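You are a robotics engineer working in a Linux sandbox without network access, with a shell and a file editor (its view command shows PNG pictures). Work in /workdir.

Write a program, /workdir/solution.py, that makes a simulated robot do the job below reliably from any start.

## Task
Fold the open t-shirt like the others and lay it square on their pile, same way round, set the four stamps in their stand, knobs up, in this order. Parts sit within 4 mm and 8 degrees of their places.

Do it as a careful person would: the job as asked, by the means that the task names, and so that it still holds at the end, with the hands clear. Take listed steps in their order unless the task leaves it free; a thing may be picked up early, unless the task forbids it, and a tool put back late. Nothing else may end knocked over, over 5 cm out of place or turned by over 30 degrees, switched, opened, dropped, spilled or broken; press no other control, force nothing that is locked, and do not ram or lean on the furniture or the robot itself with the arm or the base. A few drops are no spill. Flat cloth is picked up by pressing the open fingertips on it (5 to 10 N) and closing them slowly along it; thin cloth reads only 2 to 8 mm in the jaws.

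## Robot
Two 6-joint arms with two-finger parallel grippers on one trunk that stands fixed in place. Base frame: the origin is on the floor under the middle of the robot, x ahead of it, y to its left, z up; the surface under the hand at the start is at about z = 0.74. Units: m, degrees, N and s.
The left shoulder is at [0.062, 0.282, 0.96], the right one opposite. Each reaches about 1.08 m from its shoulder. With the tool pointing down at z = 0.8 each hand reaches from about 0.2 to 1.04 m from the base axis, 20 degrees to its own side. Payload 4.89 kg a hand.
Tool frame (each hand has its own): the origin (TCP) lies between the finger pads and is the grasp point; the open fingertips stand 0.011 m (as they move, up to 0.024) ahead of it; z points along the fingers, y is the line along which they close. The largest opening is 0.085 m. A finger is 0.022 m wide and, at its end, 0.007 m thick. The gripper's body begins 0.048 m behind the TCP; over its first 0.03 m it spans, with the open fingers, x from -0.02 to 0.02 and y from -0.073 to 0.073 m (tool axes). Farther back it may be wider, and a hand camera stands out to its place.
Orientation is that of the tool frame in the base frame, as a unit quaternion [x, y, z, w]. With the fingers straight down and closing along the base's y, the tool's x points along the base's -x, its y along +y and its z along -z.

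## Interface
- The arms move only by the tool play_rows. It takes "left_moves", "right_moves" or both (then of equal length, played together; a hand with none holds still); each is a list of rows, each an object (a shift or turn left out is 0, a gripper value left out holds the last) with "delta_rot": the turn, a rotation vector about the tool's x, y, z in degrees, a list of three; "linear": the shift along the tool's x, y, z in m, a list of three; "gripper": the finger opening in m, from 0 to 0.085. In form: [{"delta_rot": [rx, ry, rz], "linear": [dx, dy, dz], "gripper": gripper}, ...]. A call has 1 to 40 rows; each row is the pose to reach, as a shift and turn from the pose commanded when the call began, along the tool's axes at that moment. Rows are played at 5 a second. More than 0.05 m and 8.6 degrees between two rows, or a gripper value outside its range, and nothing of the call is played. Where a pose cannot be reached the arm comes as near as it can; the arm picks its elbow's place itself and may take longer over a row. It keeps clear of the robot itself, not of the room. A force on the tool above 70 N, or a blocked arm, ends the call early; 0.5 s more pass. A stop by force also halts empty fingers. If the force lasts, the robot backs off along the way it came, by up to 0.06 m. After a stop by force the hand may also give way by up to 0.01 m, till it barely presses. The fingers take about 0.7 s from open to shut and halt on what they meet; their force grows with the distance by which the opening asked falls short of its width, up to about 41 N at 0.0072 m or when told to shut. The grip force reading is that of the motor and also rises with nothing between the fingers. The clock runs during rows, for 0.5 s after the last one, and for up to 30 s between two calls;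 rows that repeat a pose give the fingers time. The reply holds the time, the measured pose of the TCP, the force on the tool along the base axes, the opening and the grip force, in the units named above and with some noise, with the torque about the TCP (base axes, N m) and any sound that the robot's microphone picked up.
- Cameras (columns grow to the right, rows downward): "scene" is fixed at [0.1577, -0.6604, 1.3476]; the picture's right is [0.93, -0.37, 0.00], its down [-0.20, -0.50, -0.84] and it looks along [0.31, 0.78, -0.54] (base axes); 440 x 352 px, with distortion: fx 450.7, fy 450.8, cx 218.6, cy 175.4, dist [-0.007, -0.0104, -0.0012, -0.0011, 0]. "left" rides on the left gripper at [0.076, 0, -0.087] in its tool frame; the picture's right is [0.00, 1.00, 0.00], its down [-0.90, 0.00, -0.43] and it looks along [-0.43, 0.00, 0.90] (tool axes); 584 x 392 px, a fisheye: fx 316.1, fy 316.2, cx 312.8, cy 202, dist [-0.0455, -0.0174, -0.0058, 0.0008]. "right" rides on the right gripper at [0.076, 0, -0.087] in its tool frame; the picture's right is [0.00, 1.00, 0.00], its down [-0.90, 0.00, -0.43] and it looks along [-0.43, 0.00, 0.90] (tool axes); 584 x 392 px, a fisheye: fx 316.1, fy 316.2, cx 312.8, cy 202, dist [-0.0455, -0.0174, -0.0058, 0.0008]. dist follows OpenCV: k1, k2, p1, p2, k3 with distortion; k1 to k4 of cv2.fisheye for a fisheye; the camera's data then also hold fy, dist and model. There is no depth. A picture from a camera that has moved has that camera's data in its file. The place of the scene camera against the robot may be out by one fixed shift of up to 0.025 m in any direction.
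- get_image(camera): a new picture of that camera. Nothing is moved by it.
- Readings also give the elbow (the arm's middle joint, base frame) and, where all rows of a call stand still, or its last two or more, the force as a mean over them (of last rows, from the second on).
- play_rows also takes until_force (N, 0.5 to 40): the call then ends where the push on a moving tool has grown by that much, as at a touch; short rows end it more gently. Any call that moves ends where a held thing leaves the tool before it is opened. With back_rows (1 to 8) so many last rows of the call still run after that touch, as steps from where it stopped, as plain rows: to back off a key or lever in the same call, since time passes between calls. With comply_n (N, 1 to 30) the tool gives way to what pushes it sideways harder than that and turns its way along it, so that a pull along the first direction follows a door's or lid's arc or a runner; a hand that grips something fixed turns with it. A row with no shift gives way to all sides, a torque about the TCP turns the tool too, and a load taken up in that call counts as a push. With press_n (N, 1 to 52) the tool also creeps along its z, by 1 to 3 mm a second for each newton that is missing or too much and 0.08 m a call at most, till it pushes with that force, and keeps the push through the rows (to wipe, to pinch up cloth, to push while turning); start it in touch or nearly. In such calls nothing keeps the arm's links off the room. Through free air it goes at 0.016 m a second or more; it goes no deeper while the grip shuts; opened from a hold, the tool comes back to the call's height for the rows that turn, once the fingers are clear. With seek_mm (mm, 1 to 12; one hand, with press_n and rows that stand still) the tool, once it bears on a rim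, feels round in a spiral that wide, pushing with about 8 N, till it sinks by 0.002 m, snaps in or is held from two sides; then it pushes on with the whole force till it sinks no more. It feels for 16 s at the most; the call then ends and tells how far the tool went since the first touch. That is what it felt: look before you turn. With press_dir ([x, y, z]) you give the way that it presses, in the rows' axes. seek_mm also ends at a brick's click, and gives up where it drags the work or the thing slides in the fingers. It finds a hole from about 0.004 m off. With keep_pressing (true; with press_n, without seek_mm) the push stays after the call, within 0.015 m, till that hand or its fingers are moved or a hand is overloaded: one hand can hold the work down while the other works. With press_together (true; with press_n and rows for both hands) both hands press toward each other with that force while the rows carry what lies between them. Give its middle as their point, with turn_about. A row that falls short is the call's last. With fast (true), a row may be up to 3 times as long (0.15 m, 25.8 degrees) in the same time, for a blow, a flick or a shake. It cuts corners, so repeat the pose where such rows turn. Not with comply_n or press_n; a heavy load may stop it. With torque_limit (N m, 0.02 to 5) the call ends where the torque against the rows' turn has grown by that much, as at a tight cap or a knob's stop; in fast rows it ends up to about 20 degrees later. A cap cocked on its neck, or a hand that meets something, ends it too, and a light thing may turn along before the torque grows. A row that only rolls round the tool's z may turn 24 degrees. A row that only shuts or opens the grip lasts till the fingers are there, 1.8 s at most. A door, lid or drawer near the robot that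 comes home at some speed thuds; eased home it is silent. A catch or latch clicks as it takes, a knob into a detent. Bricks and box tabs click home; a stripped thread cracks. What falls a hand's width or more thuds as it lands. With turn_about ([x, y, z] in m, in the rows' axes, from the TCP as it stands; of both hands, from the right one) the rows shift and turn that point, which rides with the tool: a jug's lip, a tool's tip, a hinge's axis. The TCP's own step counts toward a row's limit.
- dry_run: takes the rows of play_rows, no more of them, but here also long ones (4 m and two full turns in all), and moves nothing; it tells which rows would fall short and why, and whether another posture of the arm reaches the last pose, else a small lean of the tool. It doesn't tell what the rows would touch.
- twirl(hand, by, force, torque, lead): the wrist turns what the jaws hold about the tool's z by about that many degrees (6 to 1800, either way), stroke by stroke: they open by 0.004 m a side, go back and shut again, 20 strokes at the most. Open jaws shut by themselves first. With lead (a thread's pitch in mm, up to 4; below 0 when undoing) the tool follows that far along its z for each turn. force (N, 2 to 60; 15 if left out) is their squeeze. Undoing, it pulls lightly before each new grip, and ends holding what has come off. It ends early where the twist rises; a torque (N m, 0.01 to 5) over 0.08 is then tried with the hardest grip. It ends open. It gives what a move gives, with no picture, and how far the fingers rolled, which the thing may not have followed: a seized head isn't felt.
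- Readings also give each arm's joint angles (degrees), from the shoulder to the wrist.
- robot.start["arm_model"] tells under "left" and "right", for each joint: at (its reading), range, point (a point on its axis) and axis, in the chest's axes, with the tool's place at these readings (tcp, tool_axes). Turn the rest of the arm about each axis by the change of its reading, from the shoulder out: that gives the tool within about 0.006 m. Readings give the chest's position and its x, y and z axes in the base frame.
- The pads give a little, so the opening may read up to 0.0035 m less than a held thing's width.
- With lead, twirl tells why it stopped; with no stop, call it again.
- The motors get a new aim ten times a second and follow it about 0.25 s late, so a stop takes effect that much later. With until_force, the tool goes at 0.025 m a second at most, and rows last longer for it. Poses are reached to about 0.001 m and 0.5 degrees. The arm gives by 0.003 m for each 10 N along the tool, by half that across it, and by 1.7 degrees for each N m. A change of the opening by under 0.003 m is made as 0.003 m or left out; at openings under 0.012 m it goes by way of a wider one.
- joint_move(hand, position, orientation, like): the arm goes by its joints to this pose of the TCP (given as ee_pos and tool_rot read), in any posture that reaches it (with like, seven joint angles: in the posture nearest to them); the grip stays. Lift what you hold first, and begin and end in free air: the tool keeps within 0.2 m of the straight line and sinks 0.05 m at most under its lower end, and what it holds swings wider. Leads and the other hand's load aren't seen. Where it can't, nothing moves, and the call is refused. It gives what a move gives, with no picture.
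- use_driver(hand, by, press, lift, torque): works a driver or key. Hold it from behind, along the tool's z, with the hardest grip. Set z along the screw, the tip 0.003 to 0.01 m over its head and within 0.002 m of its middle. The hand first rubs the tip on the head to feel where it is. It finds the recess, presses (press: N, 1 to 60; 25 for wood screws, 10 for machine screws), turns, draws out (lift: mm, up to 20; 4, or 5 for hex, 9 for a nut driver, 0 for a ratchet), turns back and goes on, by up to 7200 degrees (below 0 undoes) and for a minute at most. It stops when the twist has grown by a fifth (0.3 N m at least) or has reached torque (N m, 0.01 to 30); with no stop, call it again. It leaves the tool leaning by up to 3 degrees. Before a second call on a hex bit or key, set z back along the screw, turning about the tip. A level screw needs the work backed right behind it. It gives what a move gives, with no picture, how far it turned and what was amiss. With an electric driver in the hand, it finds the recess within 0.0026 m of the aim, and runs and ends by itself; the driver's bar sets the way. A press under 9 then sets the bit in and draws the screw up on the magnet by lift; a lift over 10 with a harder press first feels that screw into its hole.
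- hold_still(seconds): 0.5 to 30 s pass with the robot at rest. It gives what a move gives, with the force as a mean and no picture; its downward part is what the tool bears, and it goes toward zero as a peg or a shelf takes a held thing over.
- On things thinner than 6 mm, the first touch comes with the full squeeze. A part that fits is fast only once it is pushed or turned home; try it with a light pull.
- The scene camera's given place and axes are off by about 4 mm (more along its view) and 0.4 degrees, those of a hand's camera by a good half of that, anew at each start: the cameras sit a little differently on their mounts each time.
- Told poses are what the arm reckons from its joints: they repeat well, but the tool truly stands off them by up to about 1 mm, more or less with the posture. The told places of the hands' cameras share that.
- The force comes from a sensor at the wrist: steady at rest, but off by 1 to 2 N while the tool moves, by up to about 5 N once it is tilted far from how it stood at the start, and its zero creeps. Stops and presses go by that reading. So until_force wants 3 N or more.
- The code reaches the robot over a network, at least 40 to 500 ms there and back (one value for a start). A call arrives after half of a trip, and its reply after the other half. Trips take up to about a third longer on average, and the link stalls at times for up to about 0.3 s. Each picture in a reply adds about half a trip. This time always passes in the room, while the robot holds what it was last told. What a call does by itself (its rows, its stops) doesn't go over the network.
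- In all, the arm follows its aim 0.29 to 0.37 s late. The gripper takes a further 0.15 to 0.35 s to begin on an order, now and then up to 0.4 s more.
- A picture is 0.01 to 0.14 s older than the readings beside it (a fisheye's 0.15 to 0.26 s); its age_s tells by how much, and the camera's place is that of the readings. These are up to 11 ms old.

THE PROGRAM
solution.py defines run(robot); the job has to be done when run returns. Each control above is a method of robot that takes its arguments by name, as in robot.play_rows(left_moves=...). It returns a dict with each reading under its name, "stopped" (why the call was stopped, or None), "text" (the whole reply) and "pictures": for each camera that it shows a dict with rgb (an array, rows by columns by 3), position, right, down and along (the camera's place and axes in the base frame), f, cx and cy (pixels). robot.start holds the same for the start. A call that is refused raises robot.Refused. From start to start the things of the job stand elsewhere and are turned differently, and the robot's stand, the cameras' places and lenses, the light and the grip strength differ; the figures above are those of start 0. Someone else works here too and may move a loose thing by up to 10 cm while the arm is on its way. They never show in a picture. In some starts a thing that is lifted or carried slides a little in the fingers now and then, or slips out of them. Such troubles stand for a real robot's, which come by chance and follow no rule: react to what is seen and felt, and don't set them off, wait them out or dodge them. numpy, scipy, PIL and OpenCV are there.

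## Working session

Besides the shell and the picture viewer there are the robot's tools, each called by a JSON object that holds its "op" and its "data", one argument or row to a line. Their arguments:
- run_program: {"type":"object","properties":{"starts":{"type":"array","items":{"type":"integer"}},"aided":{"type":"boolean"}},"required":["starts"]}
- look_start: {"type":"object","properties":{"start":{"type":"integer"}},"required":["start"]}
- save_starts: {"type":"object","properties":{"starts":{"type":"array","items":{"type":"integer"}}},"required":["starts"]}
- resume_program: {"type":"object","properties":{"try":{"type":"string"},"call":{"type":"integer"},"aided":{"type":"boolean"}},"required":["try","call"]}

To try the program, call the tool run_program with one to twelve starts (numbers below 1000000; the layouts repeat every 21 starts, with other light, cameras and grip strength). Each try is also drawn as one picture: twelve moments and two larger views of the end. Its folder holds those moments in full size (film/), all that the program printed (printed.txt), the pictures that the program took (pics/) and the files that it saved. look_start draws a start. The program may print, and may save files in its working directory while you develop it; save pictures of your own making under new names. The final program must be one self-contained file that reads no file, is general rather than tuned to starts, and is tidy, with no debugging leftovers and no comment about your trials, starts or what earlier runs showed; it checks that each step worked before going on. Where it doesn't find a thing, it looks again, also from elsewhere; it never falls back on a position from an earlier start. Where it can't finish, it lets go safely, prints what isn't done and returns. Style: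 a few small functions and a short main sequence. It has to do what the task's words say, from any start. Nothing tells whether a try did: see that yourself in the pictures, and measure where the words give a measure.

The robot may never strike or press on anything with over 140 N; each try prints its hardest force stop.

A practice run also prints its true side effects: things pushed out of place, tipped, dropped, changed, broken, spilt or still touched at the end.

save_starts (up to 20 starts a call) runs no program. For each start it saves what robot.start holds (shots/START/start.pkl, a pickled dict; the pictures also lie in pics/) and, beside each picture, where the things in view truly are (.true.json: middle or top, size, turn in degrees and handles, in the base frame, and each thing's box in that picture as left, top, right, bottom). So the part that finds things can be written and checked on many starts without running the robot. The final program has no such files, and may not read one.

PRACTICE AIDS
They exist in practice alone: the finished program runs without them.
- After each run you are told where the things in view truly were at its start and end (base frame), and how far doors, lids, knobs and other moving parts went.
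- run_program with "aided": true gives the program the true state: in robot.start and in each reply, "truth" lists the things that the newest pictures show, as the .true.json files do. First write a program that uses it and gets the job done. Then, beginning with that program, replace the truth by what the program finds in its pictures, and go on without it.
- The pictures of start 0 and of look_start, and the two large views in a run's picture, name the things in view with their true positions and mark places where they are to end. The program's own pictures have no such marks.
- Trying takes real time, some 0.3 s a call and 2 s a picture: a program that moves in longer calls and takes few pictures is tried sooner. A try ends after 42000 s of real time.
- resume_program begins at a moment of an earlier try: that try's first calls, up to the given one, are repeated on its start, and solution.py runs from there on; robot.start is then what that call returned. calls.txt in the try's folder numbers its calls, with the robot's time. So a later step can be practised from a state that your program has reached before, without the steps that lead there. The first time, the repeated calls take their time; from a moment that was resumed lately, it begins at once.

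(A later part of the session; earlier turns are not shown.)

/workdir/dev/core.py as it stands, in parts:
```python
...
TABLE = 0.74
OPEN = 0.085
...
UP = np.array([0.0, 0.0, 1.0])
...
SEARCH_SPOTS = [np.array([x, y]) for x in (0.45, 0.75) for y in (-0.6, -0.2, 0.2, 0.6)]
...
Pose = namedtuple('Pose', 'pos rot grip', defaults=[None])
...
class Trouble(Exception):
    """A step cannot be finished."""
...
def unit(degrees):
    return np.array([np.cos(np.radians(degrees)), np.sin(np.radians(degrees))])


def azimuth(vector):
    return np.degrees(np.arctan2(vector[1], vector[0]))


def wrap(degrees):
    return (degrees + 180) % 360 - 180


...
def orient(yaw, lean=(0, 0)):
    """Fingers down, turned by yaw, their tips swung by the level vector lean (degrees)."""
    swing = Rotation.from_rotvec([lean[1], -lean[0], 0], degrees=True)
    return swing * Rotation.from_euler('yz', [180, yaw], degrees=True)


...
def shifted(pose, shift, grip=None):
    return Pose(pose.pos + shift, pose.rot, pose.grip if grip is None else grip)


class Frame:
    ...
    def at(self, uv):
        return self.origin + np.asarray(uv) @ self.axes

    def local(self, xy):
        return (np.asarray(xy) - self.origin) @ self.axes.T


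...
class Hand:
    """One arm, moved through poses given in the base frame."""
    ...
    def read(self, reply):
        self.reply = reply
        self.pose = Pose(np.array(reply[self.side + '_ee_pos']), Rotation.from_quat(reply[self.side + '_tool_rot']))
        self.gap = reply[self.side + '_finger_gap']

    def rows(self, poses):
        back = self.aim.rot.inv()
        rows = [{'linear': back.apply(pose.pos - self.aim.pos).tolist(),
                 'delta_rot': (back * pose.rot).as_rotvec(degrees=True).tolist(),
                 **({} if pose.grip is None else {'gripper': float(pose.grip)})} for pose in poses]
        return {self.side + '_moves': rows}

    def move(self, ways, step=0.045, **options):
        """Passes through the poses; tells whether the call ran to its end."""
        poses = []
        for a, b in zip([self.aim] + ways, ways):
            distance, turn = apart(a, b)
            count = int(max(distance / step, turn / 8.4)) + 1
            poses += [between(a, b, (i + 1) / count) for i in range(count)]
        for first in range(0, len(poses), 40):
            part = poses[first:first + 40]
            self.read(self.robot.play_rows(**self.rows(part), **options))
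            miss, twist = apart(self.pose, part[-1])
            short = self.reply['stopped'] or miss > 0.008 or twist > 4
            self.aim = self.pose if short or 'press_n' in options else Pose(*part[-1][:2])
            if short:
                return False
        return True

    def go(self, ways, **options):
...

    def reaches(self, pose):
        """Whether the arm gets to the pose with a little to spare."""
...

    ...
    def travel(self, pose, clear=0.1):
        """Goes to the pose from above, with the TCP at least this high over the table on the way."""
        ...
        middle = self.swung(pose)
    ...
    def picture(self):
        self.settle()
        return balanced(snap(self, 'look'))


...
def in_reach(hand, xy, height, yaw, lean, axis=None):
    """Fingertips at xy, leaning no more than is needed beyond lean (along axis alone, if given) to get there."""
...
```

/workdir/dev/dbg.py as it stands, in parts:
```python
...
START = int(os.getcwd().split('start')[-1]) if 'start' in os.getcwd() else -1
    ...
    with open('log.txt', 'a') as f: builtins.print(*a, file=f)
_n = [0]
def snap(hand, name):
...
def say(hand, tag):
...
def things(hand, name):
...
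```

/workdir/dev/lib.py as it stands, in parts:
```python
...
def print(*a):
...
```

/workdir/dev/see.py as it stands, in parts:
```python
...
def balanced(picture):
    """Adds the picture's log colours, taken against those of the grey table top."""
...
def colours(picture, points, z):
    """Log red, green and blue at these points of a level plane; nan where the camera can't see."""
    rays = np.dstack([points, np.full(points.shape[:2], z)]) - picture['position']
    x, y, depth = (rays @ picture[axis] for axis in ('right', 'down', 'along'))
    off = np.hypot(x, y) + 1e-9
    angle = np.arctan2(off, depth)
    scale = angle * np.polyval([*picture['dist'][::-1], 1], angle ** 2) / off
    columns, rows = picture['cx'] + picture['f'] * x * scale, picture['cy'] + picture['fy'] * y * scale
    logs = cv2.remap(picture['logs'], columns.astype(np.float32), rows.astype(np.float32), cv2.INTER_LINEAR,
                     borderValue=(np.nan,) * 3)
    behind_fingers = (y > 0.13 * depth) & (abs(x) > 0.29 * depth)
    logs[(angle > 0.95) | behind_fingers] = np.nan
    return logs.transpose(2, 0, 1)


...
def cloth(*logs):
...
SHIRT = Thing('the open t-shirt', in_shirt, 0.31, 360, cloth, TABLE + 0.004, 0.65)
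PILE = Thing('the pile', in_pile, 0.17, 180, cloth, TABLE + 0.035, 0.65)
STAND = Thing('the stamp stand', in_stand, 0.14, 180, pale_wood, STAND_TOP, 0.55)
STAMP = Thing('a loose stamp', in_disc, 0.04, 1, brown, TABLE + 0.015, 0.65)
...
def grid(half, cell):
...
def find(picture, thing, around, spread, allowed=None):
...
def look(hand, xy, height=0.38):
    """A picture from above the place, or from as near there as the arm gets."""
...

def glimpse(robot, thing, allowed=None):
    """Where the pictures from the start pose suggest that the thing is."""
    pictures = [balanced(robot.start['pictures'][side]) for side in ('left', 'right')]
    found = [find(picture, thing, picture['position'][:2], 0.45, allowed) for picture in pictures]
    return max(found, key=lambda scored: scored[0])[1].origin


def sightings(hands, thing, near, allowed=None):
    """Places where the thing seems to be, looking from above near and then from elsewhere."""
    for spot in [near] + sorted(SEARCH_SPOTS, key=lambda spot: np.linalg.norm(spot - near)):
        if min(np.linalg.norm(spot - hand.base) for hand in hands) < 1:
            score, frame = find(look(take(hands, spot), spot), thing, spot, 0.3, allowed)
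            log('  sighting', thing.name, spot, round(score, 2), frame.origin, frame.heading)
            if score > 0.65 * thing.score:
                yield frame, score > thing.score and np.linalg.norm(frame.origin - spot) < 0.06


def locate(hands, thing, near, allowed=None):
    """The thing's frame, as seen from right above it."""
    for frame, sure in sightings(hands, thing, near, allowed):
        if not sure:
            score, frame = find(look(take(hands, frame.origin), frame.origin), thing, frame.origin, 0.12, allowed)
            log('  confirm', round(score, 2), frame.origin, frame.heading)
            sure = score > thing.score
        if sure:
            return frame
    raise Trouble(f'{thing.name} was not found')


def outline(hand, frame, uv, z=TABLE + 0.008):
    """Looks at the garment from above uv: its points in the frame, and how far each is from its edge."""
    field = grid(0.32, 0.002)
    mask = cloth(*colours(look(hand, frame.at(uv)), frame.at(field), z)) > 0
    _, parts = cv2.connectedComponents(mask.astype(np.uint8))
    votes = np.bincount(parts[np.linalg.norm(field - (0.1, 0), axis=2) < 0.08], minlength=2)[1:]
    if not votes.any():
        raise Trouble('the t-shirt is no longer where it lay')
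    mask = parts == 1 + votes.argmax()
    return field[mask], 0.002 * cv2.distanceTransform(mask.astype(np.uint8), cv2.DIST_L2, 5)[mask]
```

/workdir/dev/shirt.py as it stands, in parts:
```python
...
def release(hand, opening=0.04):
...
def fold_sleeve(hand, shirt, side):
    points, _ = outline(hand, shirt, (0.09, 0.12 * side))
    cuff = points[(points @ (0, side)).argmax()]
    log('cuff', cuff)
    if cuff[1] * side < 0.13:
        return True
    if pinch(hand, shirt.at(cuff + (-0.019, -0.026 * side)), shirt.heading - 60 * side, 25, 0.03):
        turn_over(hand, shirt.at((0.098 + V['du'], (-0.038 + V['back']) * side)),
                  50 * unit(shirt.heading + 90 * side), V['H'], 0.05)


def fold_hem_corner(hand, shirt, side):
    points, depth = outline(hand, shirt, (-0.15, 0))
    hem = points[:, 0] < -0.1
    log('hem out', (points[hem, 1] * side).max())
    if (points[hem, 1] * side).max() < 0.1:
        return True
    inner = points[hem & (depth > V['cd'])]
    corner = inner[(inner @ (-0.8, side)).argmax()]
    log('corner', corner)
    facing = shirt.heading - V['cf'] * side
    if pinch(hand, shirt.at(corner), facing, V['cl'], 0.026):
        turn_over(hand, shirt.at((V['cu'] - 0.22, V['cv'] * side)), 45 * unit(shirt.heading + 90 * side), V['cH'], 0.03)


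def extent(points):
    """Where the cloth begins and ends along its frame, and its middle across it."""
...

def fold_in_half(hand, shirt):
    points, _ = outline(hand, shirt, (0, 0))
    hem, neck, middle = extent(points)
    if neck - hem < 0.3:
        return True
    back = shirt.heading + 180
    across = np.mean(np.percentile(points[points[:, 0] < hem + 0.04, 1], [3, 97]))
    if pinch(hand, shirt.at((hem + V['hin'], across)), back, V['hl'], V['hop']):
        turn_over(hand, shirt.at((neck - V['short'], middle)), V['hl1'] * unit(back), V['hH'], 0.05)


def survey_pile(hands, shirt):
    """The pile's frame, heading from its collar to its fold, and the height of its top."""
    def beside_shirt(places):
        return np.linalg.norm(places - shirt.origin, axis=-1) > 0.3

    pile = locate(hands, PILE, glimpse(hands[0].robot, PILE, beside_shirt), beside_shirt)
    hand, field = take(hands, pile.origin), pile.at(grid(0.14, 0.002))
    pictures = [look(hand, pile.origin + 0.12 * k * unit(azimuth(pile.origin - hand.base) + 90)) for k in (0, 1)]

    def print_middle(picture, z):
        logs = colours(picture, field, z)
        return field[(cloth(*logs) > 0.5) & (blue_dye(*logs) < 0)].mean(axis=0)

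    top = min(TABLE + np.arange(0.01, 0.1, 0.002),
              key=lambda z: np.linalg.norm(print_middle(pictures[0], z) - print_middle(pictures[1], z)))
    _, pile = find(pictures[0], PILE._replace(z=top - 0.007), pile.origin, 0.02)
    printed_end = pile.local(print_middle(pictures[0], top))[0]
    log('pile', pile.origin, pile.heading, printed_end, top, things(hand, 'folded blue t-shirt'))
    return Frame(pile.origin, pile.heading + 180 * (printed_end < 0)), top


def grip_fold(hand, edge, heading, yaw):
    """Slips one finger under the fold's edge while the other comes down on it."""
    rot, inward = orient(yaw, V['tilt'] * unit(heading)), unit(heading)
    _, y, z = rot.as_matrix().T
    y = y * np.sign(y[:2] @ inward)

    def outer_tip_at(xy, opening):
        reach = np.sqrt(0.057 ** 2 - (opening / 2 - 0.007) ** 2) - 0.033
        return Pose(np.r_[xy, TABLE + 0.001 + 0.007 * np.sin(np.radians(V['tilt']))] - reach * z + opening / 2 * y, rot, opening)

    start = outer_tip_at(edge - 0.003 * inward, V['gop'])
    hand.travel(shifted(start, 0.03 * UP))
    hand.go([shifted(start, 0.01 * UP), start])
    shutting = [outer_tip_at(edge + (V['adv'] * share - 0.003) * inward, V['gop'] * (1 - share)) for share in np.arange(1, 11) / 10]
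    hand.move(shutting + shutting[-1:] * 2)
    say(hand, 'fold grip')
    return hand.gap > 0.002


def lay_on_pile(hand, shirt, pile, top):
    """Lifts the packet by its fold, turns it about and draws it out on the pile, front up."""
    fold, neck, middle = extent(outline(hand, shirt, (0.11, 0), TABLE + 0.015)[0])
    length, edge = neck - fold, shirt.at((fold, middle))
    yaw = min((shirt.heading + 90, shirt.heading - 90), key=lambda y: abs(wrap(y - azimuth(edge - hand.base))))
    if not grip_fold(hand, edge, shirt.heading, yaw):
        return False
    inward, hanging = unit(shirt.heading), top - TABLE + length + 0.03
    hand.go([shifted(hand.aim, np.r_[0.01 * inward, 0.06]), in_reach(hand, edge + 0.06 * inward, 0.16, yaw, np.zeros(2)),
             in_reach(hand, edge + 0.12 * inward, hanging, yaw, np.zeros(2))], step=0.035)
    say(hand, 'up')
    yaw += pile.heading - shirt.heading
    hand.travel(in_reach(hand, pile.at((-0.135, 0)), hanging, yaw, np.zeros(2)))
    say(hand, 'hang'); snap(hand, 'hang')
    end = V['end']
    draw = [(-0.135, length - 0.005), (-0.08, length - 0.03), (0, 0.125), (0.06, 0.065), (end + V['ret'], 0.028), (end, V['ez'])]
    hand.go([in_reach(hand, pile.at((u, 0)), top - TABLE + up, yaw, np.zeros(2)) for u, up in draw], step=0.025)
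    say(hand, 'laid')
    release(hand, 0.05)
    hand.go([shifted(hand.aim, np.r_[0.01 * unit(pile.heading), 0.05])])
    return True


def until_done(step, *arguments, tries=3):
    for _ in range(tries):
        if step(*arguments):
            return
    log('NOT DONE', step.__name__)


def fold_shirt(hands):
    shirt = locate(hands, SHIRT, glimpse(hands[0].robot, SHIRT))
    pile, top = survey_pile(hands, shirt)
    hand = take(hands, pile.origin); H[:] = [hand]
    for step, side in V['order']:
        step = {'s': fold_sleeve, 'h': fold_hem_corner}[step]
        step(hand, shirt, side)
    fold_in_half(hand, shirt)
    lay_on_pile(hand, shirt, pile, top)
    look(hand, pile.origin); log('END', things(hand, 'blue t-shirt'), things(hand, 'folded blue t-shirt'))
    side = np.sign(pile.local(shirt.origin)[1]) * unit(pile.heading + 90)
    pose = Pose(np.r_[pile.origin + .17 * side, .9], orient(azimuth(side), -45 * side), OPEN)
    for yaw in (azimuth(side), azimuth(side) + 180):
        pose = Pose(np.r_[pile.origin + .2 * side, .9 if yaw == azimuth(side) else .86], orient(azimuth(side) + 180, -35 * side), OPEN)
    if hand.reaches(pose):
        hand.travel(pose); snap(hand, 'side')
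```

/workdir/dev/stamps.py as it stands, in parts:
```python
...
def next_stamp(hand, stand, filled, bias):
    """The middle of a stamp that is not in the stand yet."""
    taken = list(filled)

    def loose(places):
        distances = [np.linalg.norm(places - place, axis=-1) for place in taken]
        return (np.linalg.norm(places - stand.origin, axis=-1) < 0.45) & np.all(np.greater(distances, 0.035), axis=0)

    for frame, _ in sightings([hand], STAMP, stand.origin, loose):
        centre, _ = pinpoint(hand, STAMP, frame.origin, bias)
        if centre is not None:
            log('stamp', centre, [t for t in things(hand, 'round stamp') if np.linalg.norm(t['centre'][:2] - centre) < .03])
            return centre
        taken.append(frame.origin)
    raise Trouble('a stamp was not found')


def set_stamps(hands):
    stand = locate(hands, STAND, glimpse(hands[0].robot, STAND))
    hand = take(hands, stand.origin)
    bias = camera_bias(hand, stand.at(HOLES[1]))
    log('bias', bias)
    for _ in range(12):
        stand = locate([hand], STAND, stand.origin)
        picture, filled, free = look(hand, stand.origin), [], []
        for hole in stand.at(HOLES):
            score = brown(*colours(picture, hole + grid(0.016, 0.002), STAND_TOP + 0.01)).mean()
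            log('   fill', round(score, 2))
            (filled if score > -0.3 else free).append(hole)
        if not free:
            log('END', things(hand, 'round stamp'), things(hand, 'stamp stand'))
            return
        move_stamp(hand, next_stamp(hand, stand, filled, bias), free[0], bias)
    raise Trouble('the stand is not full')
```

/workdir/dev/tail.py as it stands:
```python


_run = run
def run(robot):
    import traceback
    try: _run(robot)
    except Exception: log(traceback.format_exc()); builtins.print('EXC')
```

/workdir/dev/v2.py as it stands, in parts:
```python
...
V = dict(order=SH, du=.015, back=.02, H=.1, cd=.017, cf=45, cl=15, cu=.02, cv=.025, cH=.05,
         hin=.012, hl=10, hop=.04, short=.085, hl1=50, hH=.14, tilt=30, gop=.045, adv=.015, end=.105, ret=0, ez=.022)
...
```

View /workdir/out/m.png

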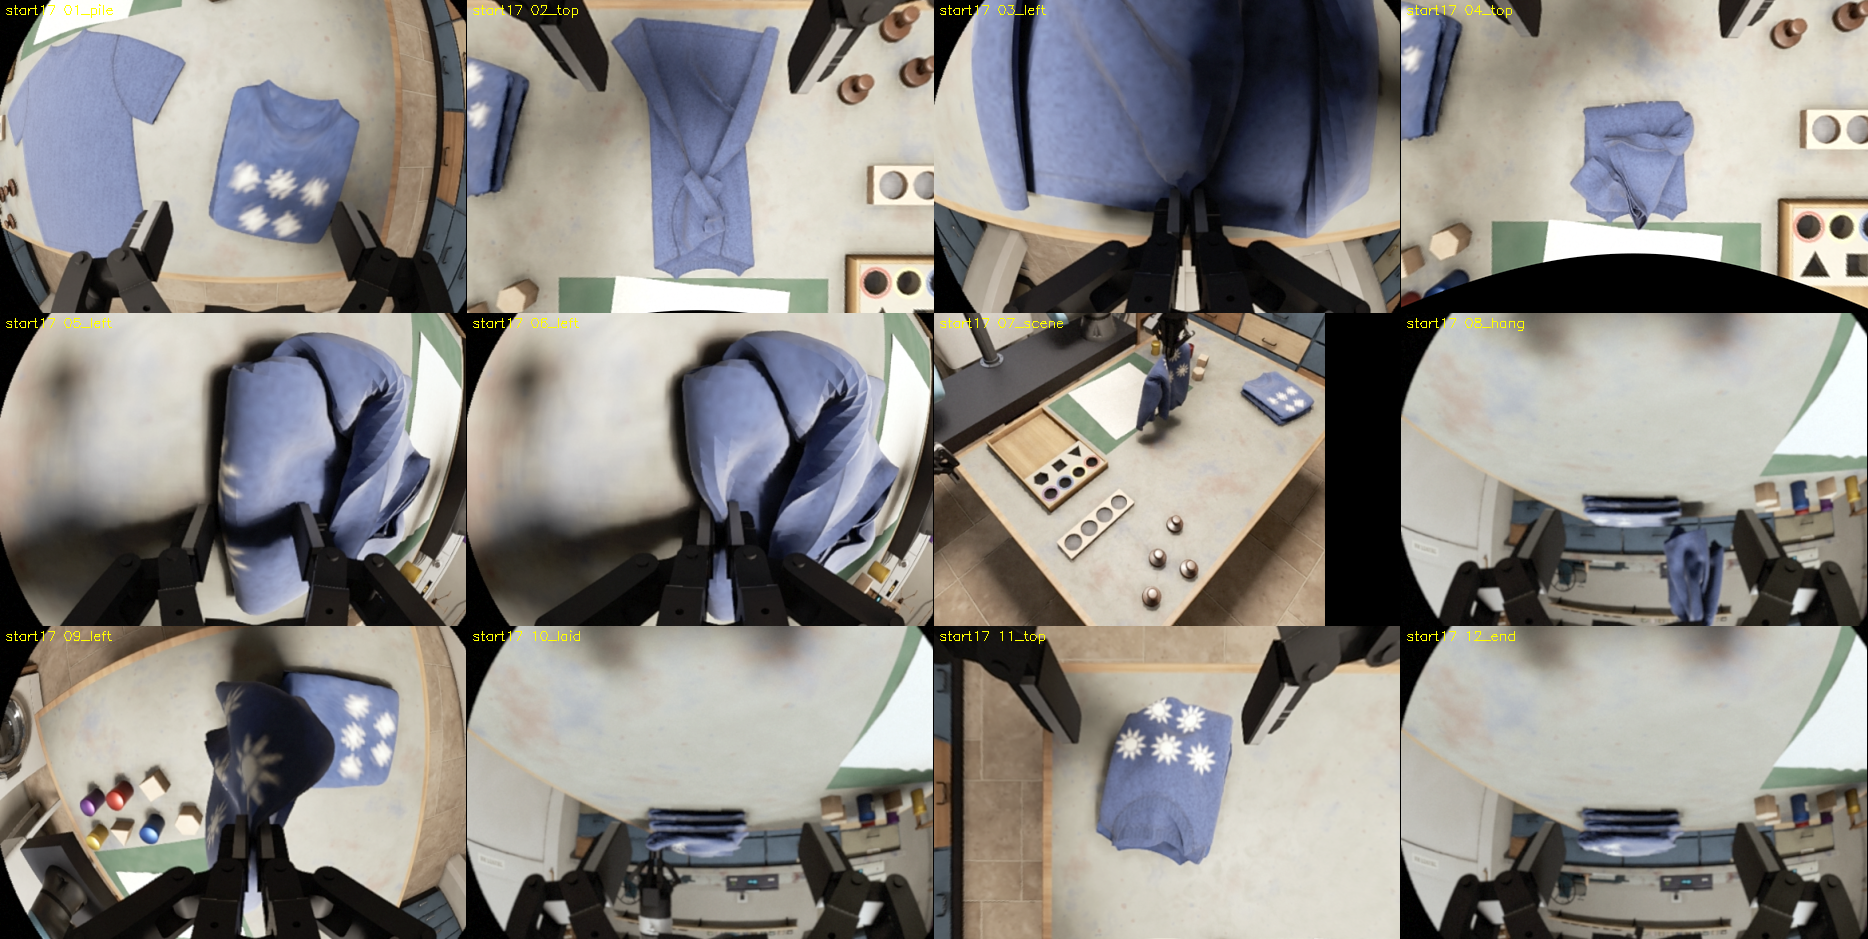

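View /workdir/runs/012_start8/film.png

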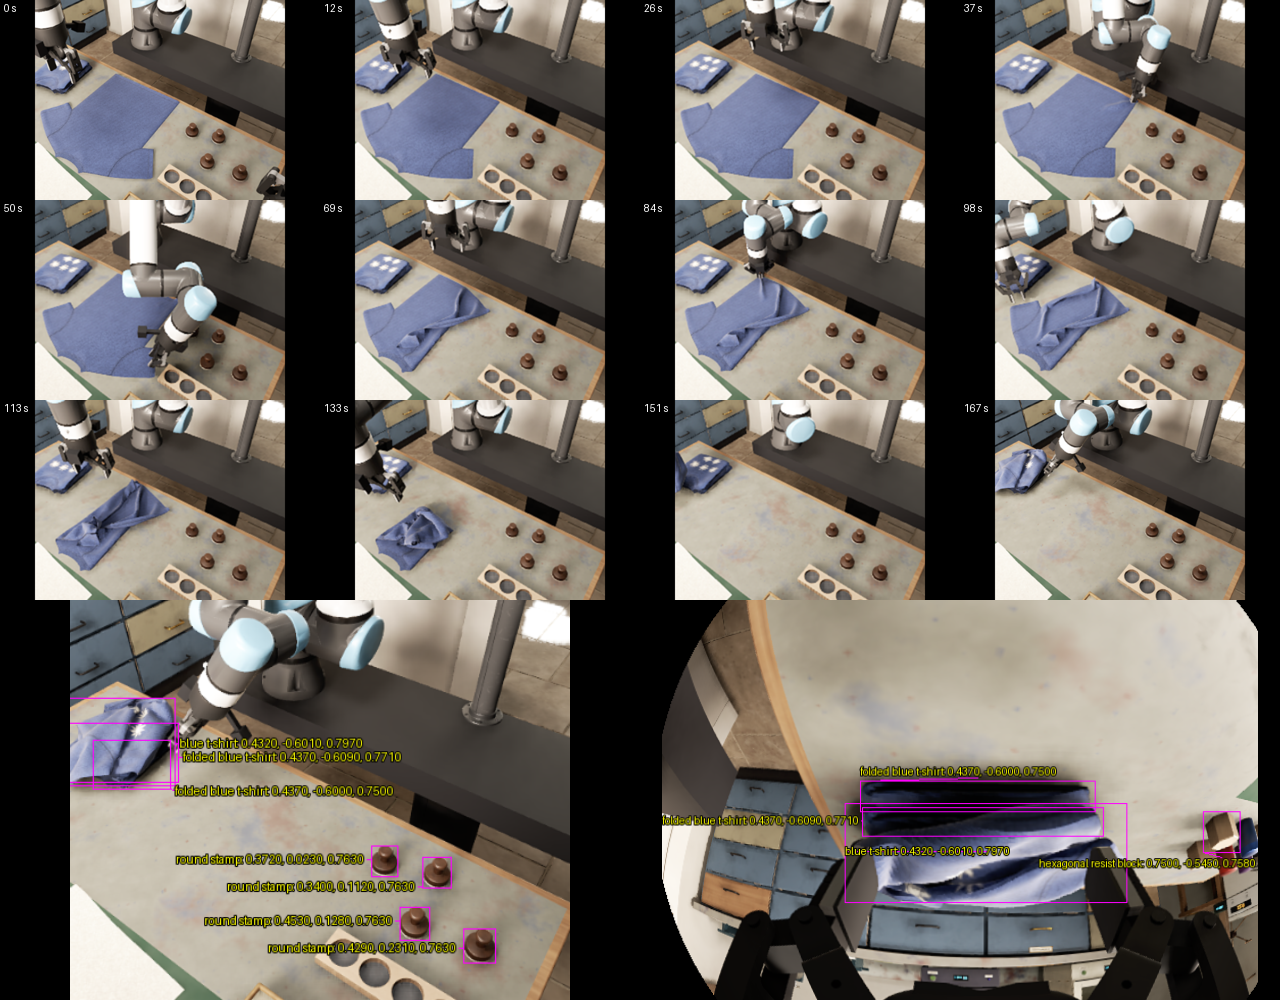

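```bash
cd /workdir; tail -n 5 runs/012_start0/calls.txt | cut -c1-600; tail -n 3 runs/012_start18/calls.txt | cut -c1-600;  tail -n 3 runs/012_start2/calls.txt | cut -c1-600; cat dev/kin.py; python3 -c "
import pickle; s=pickle.load(open('shots/0/start.pkl','rb')); print(s['arm_model']['right'])"
```

```text
109 154.1 s dry_run
110 154.2 s dry_run
111 154.2 s dry_run
112 154.3 s dry_run
113 154.3 s dry_run
149 190.2 s dry_run
150 190.3 s dry_run
151 192.9 s play_rows
115 160.7 s play_rows
116 160.9 s get_image
117 163.7 s play_rows
class Arm:
    """Joint model of one arm from robot.start['arm_model']."""
    def __init__(s, start, hand):
        m=start['arm_model'][hand]; k=[0,1,3,4,5,6]; s.k=k
        chest=np.array(start['chest position'])
        s.at=np.radians(m['at'])[k]; s.pt=np.array(m['point'])[k]+chest; s.ax=np.array(m['axis'])[k]
        s.ax/=np.linalg.norm(s.ax,axis=1)[:,None]
        s.rng=np.radians(m['range'])[k]; s.tcp=np.array(m['tcp'])+chest; s.R=Rot.from_matrix(np.array(m['tool_axes']).T).as_matrix()
    def fk(s,q):
        R=np.eye(3); t=np.zeros(3); P=[];A=[]
        for i in range(6):
            p=R@s.pt[i]+t; a=R@s.ax[i]; P.append(p); A.append(a)
            r=cv2.Rodrigues(a*(q[i]-s.at[i]))[0]; R=r@R; t=r@(t-p)+p
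        return R@s.tcp+t,R@s.R,np.array(P),np.array(A)
    def ik(s,p,R,q=None):
        q=(s.at if q is None else q).copy(); R=R.as_matrix()
        for _ in range(60):
            p1,R1,P,A=s.fk(q); e=np.r_[p-p1,.2*Rot.from_matrix(R@R1.T).as_rotvec()]
            if np.linalg.norm(e)<2e-4: break
            J=np.vstack([np.cross(A,p1-P).T,.2*A.T]); d=J.T@np.linalg.solve(J@J.T+1e-4*np.eye(6),e)
            q+=d*min(1,.4/np.abs(d).max()); q[2]=max(q[2],.05)
        return q,np.linalg.norm(e)
    def links(s,q):
        p,R,P,A=s.fk(q)
        el=P[2]+A[1]*np.dot(P[1]-P[2],A[1])
        z=R[:,2]
        return [(P[0],P[1],.065),(P[1],el,.06),(el,P[2],.06),(P[2],P[3],.045),(P[3],P[4],.05),(P[4],P[5],.05),(P[5],p-.1*z,.045),(p-.1*z,p-.03*z,.04),(p+R@[.076,0,-.087],p-.11*z,.03)]
def gap(A,B):
    t=np.linspace(0,1,12)[:,None]
    return min(np.linalg.norm((a+(b-a)*t)[:,None]-(c+(d-c)*t)[None],axis=-1).min()-r-q for a,b,r in A for c,d,q in B)
{'at': [7.27, 10.17, 0.0, 101.63, 111.87, 89.95, 7.26], 'range': [[-170.0, 170.0], [-95.0, 112.0], [0.0, 0.0], [2.0, 164.0], [-66.0, 273.0], [-170.0, 170.0], [-175.0, 175.0]], 'point': [[0.06, -0.42, 0.0], [0.0425, -0.2831, 0.0], [0.0425, -0.2831, 0.0], [0.1336, -0.4036, 0.4183], [0.4946, -0.3575, 0.2727], [0.4785, -0.2316, 0.2727], [0.5778, -0.2188, 0.1728]], 'axis': [[0.0, 0.0, 1.0], [-0.1265, 0.992, 0.0], [0.0, 0.0, 0.0], [-0.1265, 0.992, 0.0], [0.1265, -0.992, 0.0], [-0.992, -0.1265, -0.0012], [0.001, 0.0009, -1.0]], 'slides': [False, False, False, False, False, False, False], 'tcp': [0.578, -0.2187, 0.0308], 'tool_axes': [[-1.0, -0.0001, -0.001], [-0.0001, 1.0, 0.0009], [0.001, 0.0009, -1.0]]}
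```

```bash
cd /workdir/dev; python3 - <<'E'
import re
s=open('core.py').read()
old=s[s.index("    def rows(self, poses):"):s.index("    def move(self")]
new='''    def rows(self, poses):
        back, turn, rows = self.aim.rot.inv(), np.zeros(3), []
        for pose in poses:
            direct = (back * pose.rot).as_rotvec(degrees=True)
            long_way = direct * (1 - 360 / (np.linalg.norm(direct) + 1e-9))
            turn = min(direct, long_way, key=lambda vector: np.linalg.norm(vector - turn))
            rows.append({'linear': back.apply(pose.pos - self.aim.pos).tolist(), 'delta_rot': turn.tolist(),
                         **({} if pose.grip is None else {'gripper': float(pose.grip)})})
        return {self.side + '_moves': rows}

'''
s=s.replace(old,new)
s=s.replace("""            if short:
                return False""","""            if short:
                log('SHORT', round(miss, 4), round(twist, 1), part[-1].pos, self.reply['text'][:300])
                return False""")
open('core.py','w').write(s)
s=open('see.py').read()
s=s.replace("""    scale = angle * np.polyval([*picture['dist'][::-1], 1], angle ** 2) / off
""","""    on_hand = len(picture['dist']) == 4
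    scale = angle * np.polyval([*picture['dist'][::-1], 1], angle ** 2) / off if on_hand else np.tan(angle) / off
""").replace("behind_fingers = (y >","behind_fingers = on_hand & (y >")
old=s[s.index("def glimpse("):s.index("def sightings(")]
new='''def glimpse(robot, thing, allowed=None):
    """Where the pictures from the start suggest that the thing is."""
    found = [find(balanced(picture), thing, np.array([0.65, 0]), 0.75, allowed)
             for picture in robot.start['pictures'].values()]
    return max(found, key=lambda scored: scored[0])[1].origin


'''
s=s.replace(old,new)
old=s[s.index("def outline("):]
new='''def outline(hand, frame, *spots, z=TABLE + 0.008):
    """Looks at the garment from above the spots: its points in the frame, and how far each is from its edge."""
    field = grid(0.32, 0.002)
    views = [cloth(*colours(look(hand, frame.at(uv)), frame.at(field), z)) for uv in spots]
    _, parts = cv2.connectedComponents((sum(views) > 0).astype(np.uint8))
    votes = np.bincount(parts[np.all(abs(field) < (0.22, 0.08), axis=2)], minlength=2)[1:]
    if not votes.any():
        raise Trouble('the t-shirt is no longer where it lay')
    mask = parts == 1 + votes.argmax()
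    return field[mask], 0.002 * cv2.distanceTransform(mask.astype(np.uint8), cv2.DIST_L2, 5)[mask]
'''
s=s.replace(old,new)
open('see.py','w').write(s)
E
cat > t7.py <<'E'
import pickle,glob,json,time,sys
exec(open('core.py').read()+open('see.py').read())
def log(*a): pass
class R: pass
for n in list(range(21)):
    r=R(); r.start=pickle.load(open(f'../shots/{n}/start.pkl','rb'))
    tr=[t for f in glob.glob(f'../shots/{n}/pics/*.true.json') for t in (lambda j: j if isinstance(j,list) else j['things'])(json.load(open(f)))]
    t0=time.time(); sh=glimpse(r,SHIRT); out=[]
    for th,name,al in ((SHIRT,'blue t-shirt',None),(PILE,'folded blue t-shirt',lambda p:np.linalg.norm(p-sh,axis=-1)>.3),(STAND,'stamp stand',None)):
        g=sh if th is SHIRT else glimpse(r,th,al); c=[t['centre'][:2] for t in tr if t['name']==name]
        out.append((g.round(2).tolist(), round(float(np.linalg.norm(g-c[0])),3) if c else None))
    print(n,out,round(time.time()-t0,1)); sys.stdout.flush()
E
python3 t7.py
```

```text
0 [([0.5, -0.25], 0.011), ([0.8, -0.01], None), ([0.56, 0.15], 0.004)] 2.9
1 [([0.75, 0.2], 0.008), ([0.4, -0.46], None), ([0.69, -0.21], 0.014)] 2.9
2 [([0.75, 0.17], 0.017), ([0.73, 0.52], None), ([0.68, -0.24], 0.012)] 2.8
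3 [([0.75, 0.25], 0.007), ([0.92, -0.11], None), ([0.69, -0.15], 0.001)] 3.3
4 [([0.76, 0.1], 0.012), ([0.76, 0.51], None), ([0.69, -0.3], 0.004)] 3.0
5 [([0.75, 0.21], 0.01), ([0.79, 0.57], None), ([0.68, -0.19], 0.008)] 3.4
6 [([0.75, 0.1], 0.01), ([0.79, 0.49], None), ([0.68, -0.3], 0.003)] 4.8
7 [([0.75, 0.2], 0.007), ([0.94, -0.51], None), ([0.68, -0.2], 0.005)] 4.3
8 [([0.49, -0.25], 0.017), ([0.47, -0.6], None), ([0.56, 0.15], 0.002)] 5.0
9 [([0.76, 0.25], 0.012), ([0.76, 0.66], 0.019), ([0.68, -0.15], 0.009)] 4.2
10 [([0.76, 0.15], 0.013), ([0.8, -0.23], None), ([0.68, -0.26], 0.013)] 4.7
11 [([0.5, -0.25], 0.008), ([0.52, -0.61], None), ([0.57, 0.15], 0.004)] 5.3
12 [([0.75, 0.1], 0.009), ([0.81, -0.25], None), ([0.69, -0.3], 0.002)] 4.6
13 [([0.76, 0.15], 0.013), ([0.7, 0.58], None), ([0.68, -0.25], 0.002)] 4.9
14 [([0.75, 0.25], 0.01), ([0.57, -0.68], None), ([0.68, -0.15], 0.006)] 4.9
15 [([0.5, -0.26], 0.011), ([0.8, -0.44], None), ([0.56, 0.16], 0.011)] 6.0
16 [([0.48, -0.24], 0.029), ([0.52, -0.65], None), ([0.56, 0.15], 0.002)] 5.7
17 [([0.75, 0.26], 0.012), ([0.78, 0.65], 0.001), ([0.68, -0.15], 0.003)] 4.4
18 [([0.78, -0.26], 0.025), ([0.64, 0.72], None), ([0.86, 0.15], None)] 4.5
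19 [([0.75, 0.25], 0.011), ([0.78, -0.49], None), ([0.68, -0.17], 0.025)] 4.5
20 [([0.75, 0.19], 0.01), ([0.59, -0.74], None), ([0.67, -0.21], 0.019)] 4.6
```

```bash
cd /workdir/dev; python3 - <<'E'
s=open('see.py').read()
s=s.replace('''def glimpse(robot, thing, allowed=None):
    """Where the pictures from the start suggest that the thing is."""
    found = [find(balanced(picture), thing, np.array([0.65, 0]), 0.75, allowed)
             for picture in robot.start['pictures'].values()]
''','''def glimpse(robot, thing):
    """Where the pictures from the start suggest that the thing is."""
    found = [find(balanced(picture), thing, np.array([0.65, 0]), 0.6) for picture in robot.start['pictures'].values()]
''')
s=s.replace('''def sightings(hands, thing, near, allowed=None):
    """Places where the thing seems to be, looking from above near and then from elsewhere."""
    for spot in [near] + sorted(SEARCH_SPOTS, key=lambda spot: np.linalg.norm(spot - near)):''','''def sightings(hands, thing, guesses, allowed=None):
    """Places where the thing seems to be, looking from above the guesses and then from elsewhere."""
    for spot in [*guesses] + sorted(SEARCH_SPOTS, key=lambda spot: np.linalg.norm(spot - guesses[0])):''')
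s=s.replace('''def locate(hands, thing, near, allowed=None):''','''def locate(hands, thing, guesses, allowed=None):''').replace("sightings(hands, thing, near, allowed):\n        if not","sightings(hands, thing, guesses, allowed):\n        if not")
open('see.py','w').write(s)
s=open('stamps.py').read()
s=s.replace("sightings([hand], STAMP, stand.origin, loose)","sightings([hand], STAMP, [stand.origin], loose)").replace("locate(hands, STAND, glimpse(hands[0].robot, STAND))","locate(hands, STAND, [glimpse(hands[0].robot, STAND)])").replace("locate([hand], STAND, stand.origin)","locate([hand], STAND, [stand.origin])")
open('stamps.py','w').write(s)
s=open('shirt.py').read()
s=s.replace("locate(hands, PILE, glimpse(hands[0].robot, PILE, beside_shirt), beside_shirt)","locate(hands, PILE, shirt.at([(0, -0.4), (0, 0.4)]), beside_shirt)")
s=s.replace("locate(hands, SHIRT, glimpse(hands[0].robot, SHIRT))","locate(hands, SHIRT, [glimpse(hands[0].robot, SHIRT)])")
s=s.replace("outline(hand, shirt, (0, 0))","outline(hand, shirt, (0.12, 0), (-0.14, 0))")
s=s.replace("outline(hand, shirt, (0.11, 0), TABLE + 0.015)","outline(hand, shirt, (0.1, 0), z=TABLE + 0.015)")
s=s.replace("def fold_in_half(hand, shirt):\n","def fold_in_half(hand, shirt):\n    TAG[0] = 'strip'\n")
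s=s.replace('''    fold, neck, middle = extent(outline''','''    TAG[0] = 'packet'
    fold, neck, middle = extent(outline''')
old=s[s.index("def grip_fold("):s.index("def until_done")]
new='''def grip_fold(hand, edge, heading, yaw):
    """Slips one finger under the fold's edge while the other comes down on it."""
    inward = unit(heading)
    rot = in_reach(hand, edge, 0, yaw, V['tilt'] * inward, inward).rot
    _, y, z = rot.as_matrix().T
    y = y * np.sign(y[:2] @ inward)

    def outer_tip_at(xy, opening):
        reach = np.sqrt(0.057 ** 2 - (opening / 2 - 0.007) ** 2) - 0.033
        return Pose(np.r_[xy, TABLE + 0.001 + 0.007 * abs(y[2])] - reach * z + opening / 2 * y, rot, opening)

    start = outer_tip_at(edge - 0.003 * inward, V['gop'])
    hand.travel(shifted(start, 0.03 * UP))
    hand.go([shifted(start, 0.01 * UP), start])
    shutting = [outer_tip_at(edge + (V['adv'] * share - 0.003) * inward, V['gop'] * (1 - share)) for share in np.arange(1, 11) / 10]
    hand.move(shutting + shutting[-1:] * 2)
    say(hand, 'fold grip')
    return hand.gap > 0.002


def lay_on_pile(hand, shirt, pile, top):
    """Lifts the packet by its fold, turns it about and draws it out on the pile, front up."""
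    TAG[0] = 'packet'
    fold, neck, middle = extent(outline(hand, shirt, (0.1, 0), z=TABLE + 0.015)[0])
    length, edge = 0.228, shirt.at((fold, middle))
    yaw = min((shirt.heading + 90, shirt.heading - 90), key=lambda y: abs(wrap(y - azimuth(edge - hand.base))))
    if not grip_fold(hand, edge, shirt.heading, yaw):
        return False
    inward, hanging = unit(shirt.heading), top - TABLE + length + 0.04
    hand.move([shifted(hand.aim, np.r_[0.01 * inward, 0.06]), in_reach(hand, edge + 0.05 * inward, 0.16, yaw, np.zeros(2)),
               in_reach(hand, edge + 0.08 * inward, hanging, yaw, np.zeros(2))], step=0.035)
    say(hand, 'up')
    yaw += pile.heading - shirt.heading
    hand.travel(in_reach(hand, pile.at((V['u0'], 0)), hanging, yaw, np.zeros(2)))
    say(hand, 'hang'); snap(hand, 'hang')
    end = V['end']
    draw = [(V['u0'], length - 0.005), (V['u0'] + 0.055, length - 0.03), (V['u0'] + 0.135, 0.125), (0.06, 0.065), (end + V['ret'], 0.028), (end, V['ez'])]
    hand.move([in_reach(hand, pile.at((u, 0)), top - TABLE + up, yaw, np.zeros(2)) for u, up in draw], step=0.025)
    say(hand, 'laid')
    release(hand, 0.05)
    hand.move([shifted(hand.aim, np.r_[0.01 * unit(pile.heading), 0.05])])
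    return True


'''
s=s.replace(old,new)
old=s[s.index("    lay_on_pile(hand, shirt, pile, top)\n    look"):]
new='''    lay_on_pile(hand, shirt, pile, top)
    TAG[0] = 'end'
    look(hand, pile.origin); log('END', things(hand, 'blue t-shirt'), things(hand, 'folded blue t-shirt'))
    side = np.sign(pile.local(shirt.origin)[1]) * unit(pile.heading + 90)
    pose = Pose(np.r_[pile.origin + .22 * side, .86], orient(azimuth(side) + 180, -35 * side), OPEN)
    if hand.reaches(pose):
        hand.travel(pose); snap(hand, 'side')
'''
s=s.replace(old,new)
open('shirt.py','w').write(s)
s=open('core.py').read().replace("snap(self, 'look')","snap(self, TAG[0])"); open('core.py','w').write(s)
s=open('dbg.py').read().replace("_n = [0]","_n = [0]; TAG = ['look']; H = []"); open('dbg.py','w').write(s)
E
cat > g1.py <<'E'
def run(robot):
    hands = [Hand(robot, 'left'), Hand(robot, 'right')]
    h = hands[1]
    h.travel(Pose(np.array([.62, -.25, 1.05]), orient(93)))
    p = in_reach(h, np.array([.6, -.65]), .29, 250, np.zeros(2))
    h.travel(p); say(h, 'turned')
    p = in_reach(h, np.array([.62, -.25]), .29, 120, np.zeros(2))
    h.travel(p); say(h, 'back')
    h.travel(Pose(np.array([.85, -.25, .85]), orient(93)))
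    for x in (.9, .94, .96):
        try:
            p = in_reach(h, np.array([x, -.245]), .25, 93, np.zeros(2)); log(h.move([p], step=.035)); say(h, 'far')
        except Trouble as t: log(t)
    h.travel(Pose(np.array([.85, -.25, 1.0]), orient(93)))
    for u in (.96, .9, .83):
        p = in_reach(h, np.array([u, -.585]), .31, 294.5, np.zeros(2)); log(h.travel(p)); say(h, 'far')
E
cd ..; cat dev/mk.sh; dev/mk.sh core.py see.py dbg.py g1.py tail.py; cat dev/t6.py
```

```text
#!/bin/bash
cd /workdir/dev; cat "$@" > /workdir/solution.py; python3 -c "import ast;ast.parse(open('/workdir/solution.py').read())"
# offline smoke test of the shirt code against a stub robot that replays one picture
import pickle,os,sys,json
os.makedirs('/tmp/x_start3',exist_ok=True); os.chdir('/tmp/x_start3'); open('log.txt','w')
exec(open('/workdir/solution.py').read())
class Stub:
    def __init__(s):
        s.start=pickle.load(open('/workdir/shots/3/start.pkl','rb')); s.r=dict(s.start); s.r['stopped']=None; s.r['t']=0
    def play_rows(s,**k):
        for h in ('left','right'):
            if h+'_moves' in k:
                row=k[h+'_moves'][-1]; R=Rotation.from_quat(s.r[h+'_tool_rot'])
                s.r[h+'_ee_pos']=list(np.array(s.r[h+'_ee_pos'])+R.apply(row['linear'])); s.r[h+'_tool_rot']=list((R*Rotation.from_rotvec(row['delta_rot'],degrees=True)).as_quat()); s.r[h+'_finger_gap']=.004
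        return dict(s.r)
    def dry_run(s,**k): return {'text':'ok'}
    def get_image(s,camera):
        if s.r[camera+'_ee_pos'][1]>.52: c=pickle.load(open('/workdir/runs/007_start17/snap01_pile.pkl','rb'))[0]
        else: c=s.start['pictures']['left']
        return {'pictures':{camera:c}}
run(Stub()); print(open('log.txt').read()[-2500:])
```

{"op": "run_program", "data": {
  "starts": [18],
  "aided": true
}}

```text
start 18: the program ran to its end; ended at 36 s after 28 calls; force stops 0; side effects: none; picture: runs/013_start18/film.png
truly, at the start (base frame, m): blue t-shirt middle [0.806, -0.25, 0.742], its own corners (two of the hem, then the upper outer ends) [[0.583, -0.428, 0.742], [0.566, -0.096, 0.742], [0.908, 0.008, 0.743], [0.934, -0.496, 0.743]], the middle of its top edge [1.009, -0.239, 0.742], 100% lying open; round stamp middle [0.771, 0.147, 0.763], turned -76.0 degrees; round stamp middle [0.657, 0.232, 0.763], turned -23.0 degrees; round stamp middle [0.722, 0.048, 0.763], turned -4.0 degrees; round stamp middle [0.6, 0.093, 0.763], turned -89.0 degrees
truly, at the end (base frame, m): blue t-shirt middle [0.806, -0.25, 0.742], its own corners (two of the hem, then the upper outer ends) [[0.583, -0.428, 0.742], [0.566, -0.096, 0.742], [0.908, 0.008, 0.743], [0.934, -0.496, 0.743]], the middle of its top edge [1.009, -0.239, 0.742], 100% lying open; round stamp middle [0.771, 0.147, 0.763], turned -76.0 degrees; round stamp middle [0.657, 0.232, 0.763], turned -23.0 degrees; round stamp middle [0.722, 0.048, 0.763], turned -4.0 degrees; round stamp middle [0.6, 0.093, 0.763], turned -89.0 degrees; folded blue t-shirt middle [0.834, -0.637, 0.771], turned -66.0 degrees; folded blue t-shirt middle [0.831, -0.636, 0.75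], turned -68.0 degrees; hexagonal resist block middle [1.05, -0.545, 0.758], turned 107.0 degrees; square resist block middle [1.088, -0.625, 0.758], turned 107.0 degrees; blue indigo pot middle [1.125, -0.545, 0.766], turned 90.0 degrees
```

```bash
cd /workdir; cat runs/013_start18/log.txt
```

```text
  reach [ 0.6  -0.65] 250 [0. 0.] 0
turned t 10.0 p [0.5997, -0.6495, 1.0533] F [0.1, 0.2, -0.1] gap 0.0851 gf 0.0 None
  reach [ 0.62 -0.25] 120 [0. 0.] 0
back t 16.9 p [0.6199, -0.25, 1.053] F [0.1, -0.6, -0.5] gap 0.0851 gf 0.2 None
  reach [ 0.9   -0.245] 93 [0. 0.] 0
True
far t 21.6 p [0.9003, -0.2448, 1.0135] F [0.4, -0.4, -0.5] gap 0.0851 gf 0.0 None
  reach [ 0.94  -0.245] 93 [0. 0.] 10
True
far t 23.1 p [0.9358, -0.2456, 1.0143] F [-0.6, -0.2, -0.1] gap 0.0851 gf 0.0 None
  reach [ 0.96  -0.245] 93 [0. 0.] 15
True
far t 24.6 p [0.9545, -0.2454, 1.0143] F [-0.6, -0.3, -0.6] gap 0.0851 gf 0.0 None
  reach [ 0.96  -0.585] 294 [0. 0.] 15
None
far t 32.2 p [0.9536, -0.5835, 1.0758] F [-0.4, 0.2, -0.2] gap 0.0851 gf 0.0 None
  reach [ 0.9   -0.585] 294 [0. 0.] 5
None
far t 34.0 p [0.8982, -0.5845, 1.0744] F [0.1, -0.2, 0.1] gap 0.0851 gf 0.1 None
  reach [ 0.83  -0.585] 294 [0. 0.] 0
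None
far t 35.7 p [0.8297, -0.5847, 1.0737] F [0.5, 0.1, 0.1] gap 0.0851 gf 0.1 None
```

```bash
cd /workdir/dev; python3 - <<'E'
s=open('shirt.py').read()
s=s.replace("""    cuff = points[(points @ (0, side)).argmax()]
""","""    upper = points[points[:, 0] > 0]
    cuff = upper[(upper[:, 1] * side).argmax()]
""")
s=s.replace("(points[hem, 1] * side).max() < 0.1:","(points[hem, 1] * side).max() < 0.115:")
s=s.replace("        step(hand, shirt, side)\n    fold_in_half(hand, shirt)\n    lay_on_pile(hand, shirt, pile, top)","        until_done(step, hand, shirt, side)\n    until_done(fold_in_half, hand, shirt)\n    until_done(lay_on_pile, hand, shirt, pile, top)")
open('shirt.py','w').write(s)
E
cat > v2.py <<'E'

SH = [('s', 1), ('h', 1), ('s', -1), ('h', -1)]
SS = [('s', 1), ('s', -1), ('h', 1), ('h', -1)]
V = dict(order=SH, du=.015, back=.035, H=.1, cd=.017, cf=45, cl=15, cu=.02, cv=.04, cH=.05,
         hin=.012, hl=10, hop=.04, short=.085, hl1=50, hH=.14, tilt=30, gop=.045, adv=.015, end=.105, ret=0, ez=.022, u0=-.135)
V.update({3: {}, 9: dict(hH=.07, ret=.012), 14: dict(hH=.07, short=.11, hl1=60), 17: dict(hH=.2, short=.06, ret=.02),
          1: dict(back=.045, cv=.05, hH=.1, gop=.06, tilt=20, ret=.012), 5: dict(order=SS, hop=.06, u0=-.115),
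          2: dict(cu=.035, cd=.02, hop=.025, hH=.1, ret=.012, u0=-.15), 4: dict(cf=10, cl=5),
          0: {}, 8: dict(hH=.07, ret=.012), 11: dict(hl=-25, hH=.1, ret=.02), 18: dict(hH=.1, ret=.012)}[START])
def run(robot):
    hands = [Hand(robot, 'left'), Hand(robot, 'right')]
    fold_shirt(hands)
E
cd ..; dev/mk.sh core.py see.py shirt.py dbg.py v2.py tail.py; python3 dev/t6.py | tail -30 | cut -c1-200
```

```text
  reach [0.6091 0.244 ] 3 [49.9315  2.6168] 0
over t 0 p [np.float64(0.5915487646396886), np.float64(0.24309247941754347), np.float64(0.8132106038970992)] F [0.0, 0.0, 0.0] gap 0.004 gf 0.1 None
extent -0.214 0.228 -0.001 [(-0.19, -0.162, 0.146), (-0.09, -0.162, 0.128), (-0.0, -0.162, 0.112), (0.09, -0.242, 0.242), (0.19, -0.144, 0.14)] []
  reach [0.9533 0.2691] 363 [9.9863 0.5234] 0
pinch t 0 p [np.float64(0.9491590359276378), np.float64(0.27184776304452984), np.float64(0.7695607082736169)] F [0.0, 0.0, 0.0] gap 0.004 gf 0.1 None
  reach [0.6091 0.244 ] 3 [49.9315  2.6168] 0
over t 0 p [np.float64(0.5915487646396886), np.float64(0.24309247941754347), np.float64(0.8132106038970992)] F [0.0, 0.0, 0.0] gap 0.004 gf 0.1 None
extent -0.214 0.228 -0.001 [(-0.19, -0.162, 0.146), (-0.09, -0.162, 0.128), (-0.0, -0.162, 0.112), (0.09, -0.242, 0.242), (0.19, -0.144, 0.14)] []
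  reach [0.9533 0.2691] 363 [9.9863 0.5234] 0
pinch t 0 p [np.float64(0.9491590359276378), np.float64(0.27184776304452984), np.float64(0.7695607082736169)] F [0.0, 0.0, 0.0] gap 0.004 gf 0.1 None
  reach [0.6091 0.244 ] 3 [49.9315  2.6168] 0
over t 0 p [np.float64(0.5915487646396886), np.float64(0.24309247941754347), np.float64(0.8132106038970992)] F [0.0, 0.0, 0.0] gap 0.004 gf 0.1 None
NOT DONE fold_in_half
extent -0.206 0.228 -0.002 [(-0.18, -0.16, 0.142), (-0.09, -0.16, 0.126), (0.0, -0.16, 0.11), (0.1, -0.238, 0.236), (0.19, -0.148, 0.142)] []
  reach [0.9576 0.2633] 273 [-29.9589  -1.5701] 0
fold grip t 0 p [np.float64(0.9573975791431761), np.float64(0.26326717568500235), np.float64(0.764910956530777)] F [0.0, 0.0, 0.0] gap 0.004 gf 0.1 None
  reach [0.9077 0.2607] 273 [0. 0.] 0
  reach [0.8777 0.2591] 273 [0. 0.] 0
up t 0 p [np.float64(0.8777226494665905), np.float64(0.25909158955612), np.float64(1.041)] F [0.0, 0.0, 0.0] gap 0.004 gf 0.1 None
  reach [0.6576 0.6831] 436 [0. 0.] 0
hang t 0 p [np.float64(0.6575756944555627), np.float64(0.6831112698077848), np.float64(1.041)] F [0.0, 0.0, 0.0] gap 0.004 gf 0.1 None
  reach [0.6576 0.6831] 436 [0. 0.] 0
  reach [0.7109 0.6698] 436 [0. 0.] 0
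  reach [0.7886 0.6505] 436 [0. 0.] 0
  reach [0.8468 0.6359] 436 [0. 0.] 0
  reach [0.8904 0.6251] 436 [0. 0.] 0
  reach [0.8904 0.6251] 436 [0. 0.] 0
laid t 0 p [np.float64(0.8904466687618019), np.float64(0.6250500148638646), np.float64(0.795)] F [0.0, 0.0, 0.0] gap 0.004 gf 0.1 None
END [] []
```

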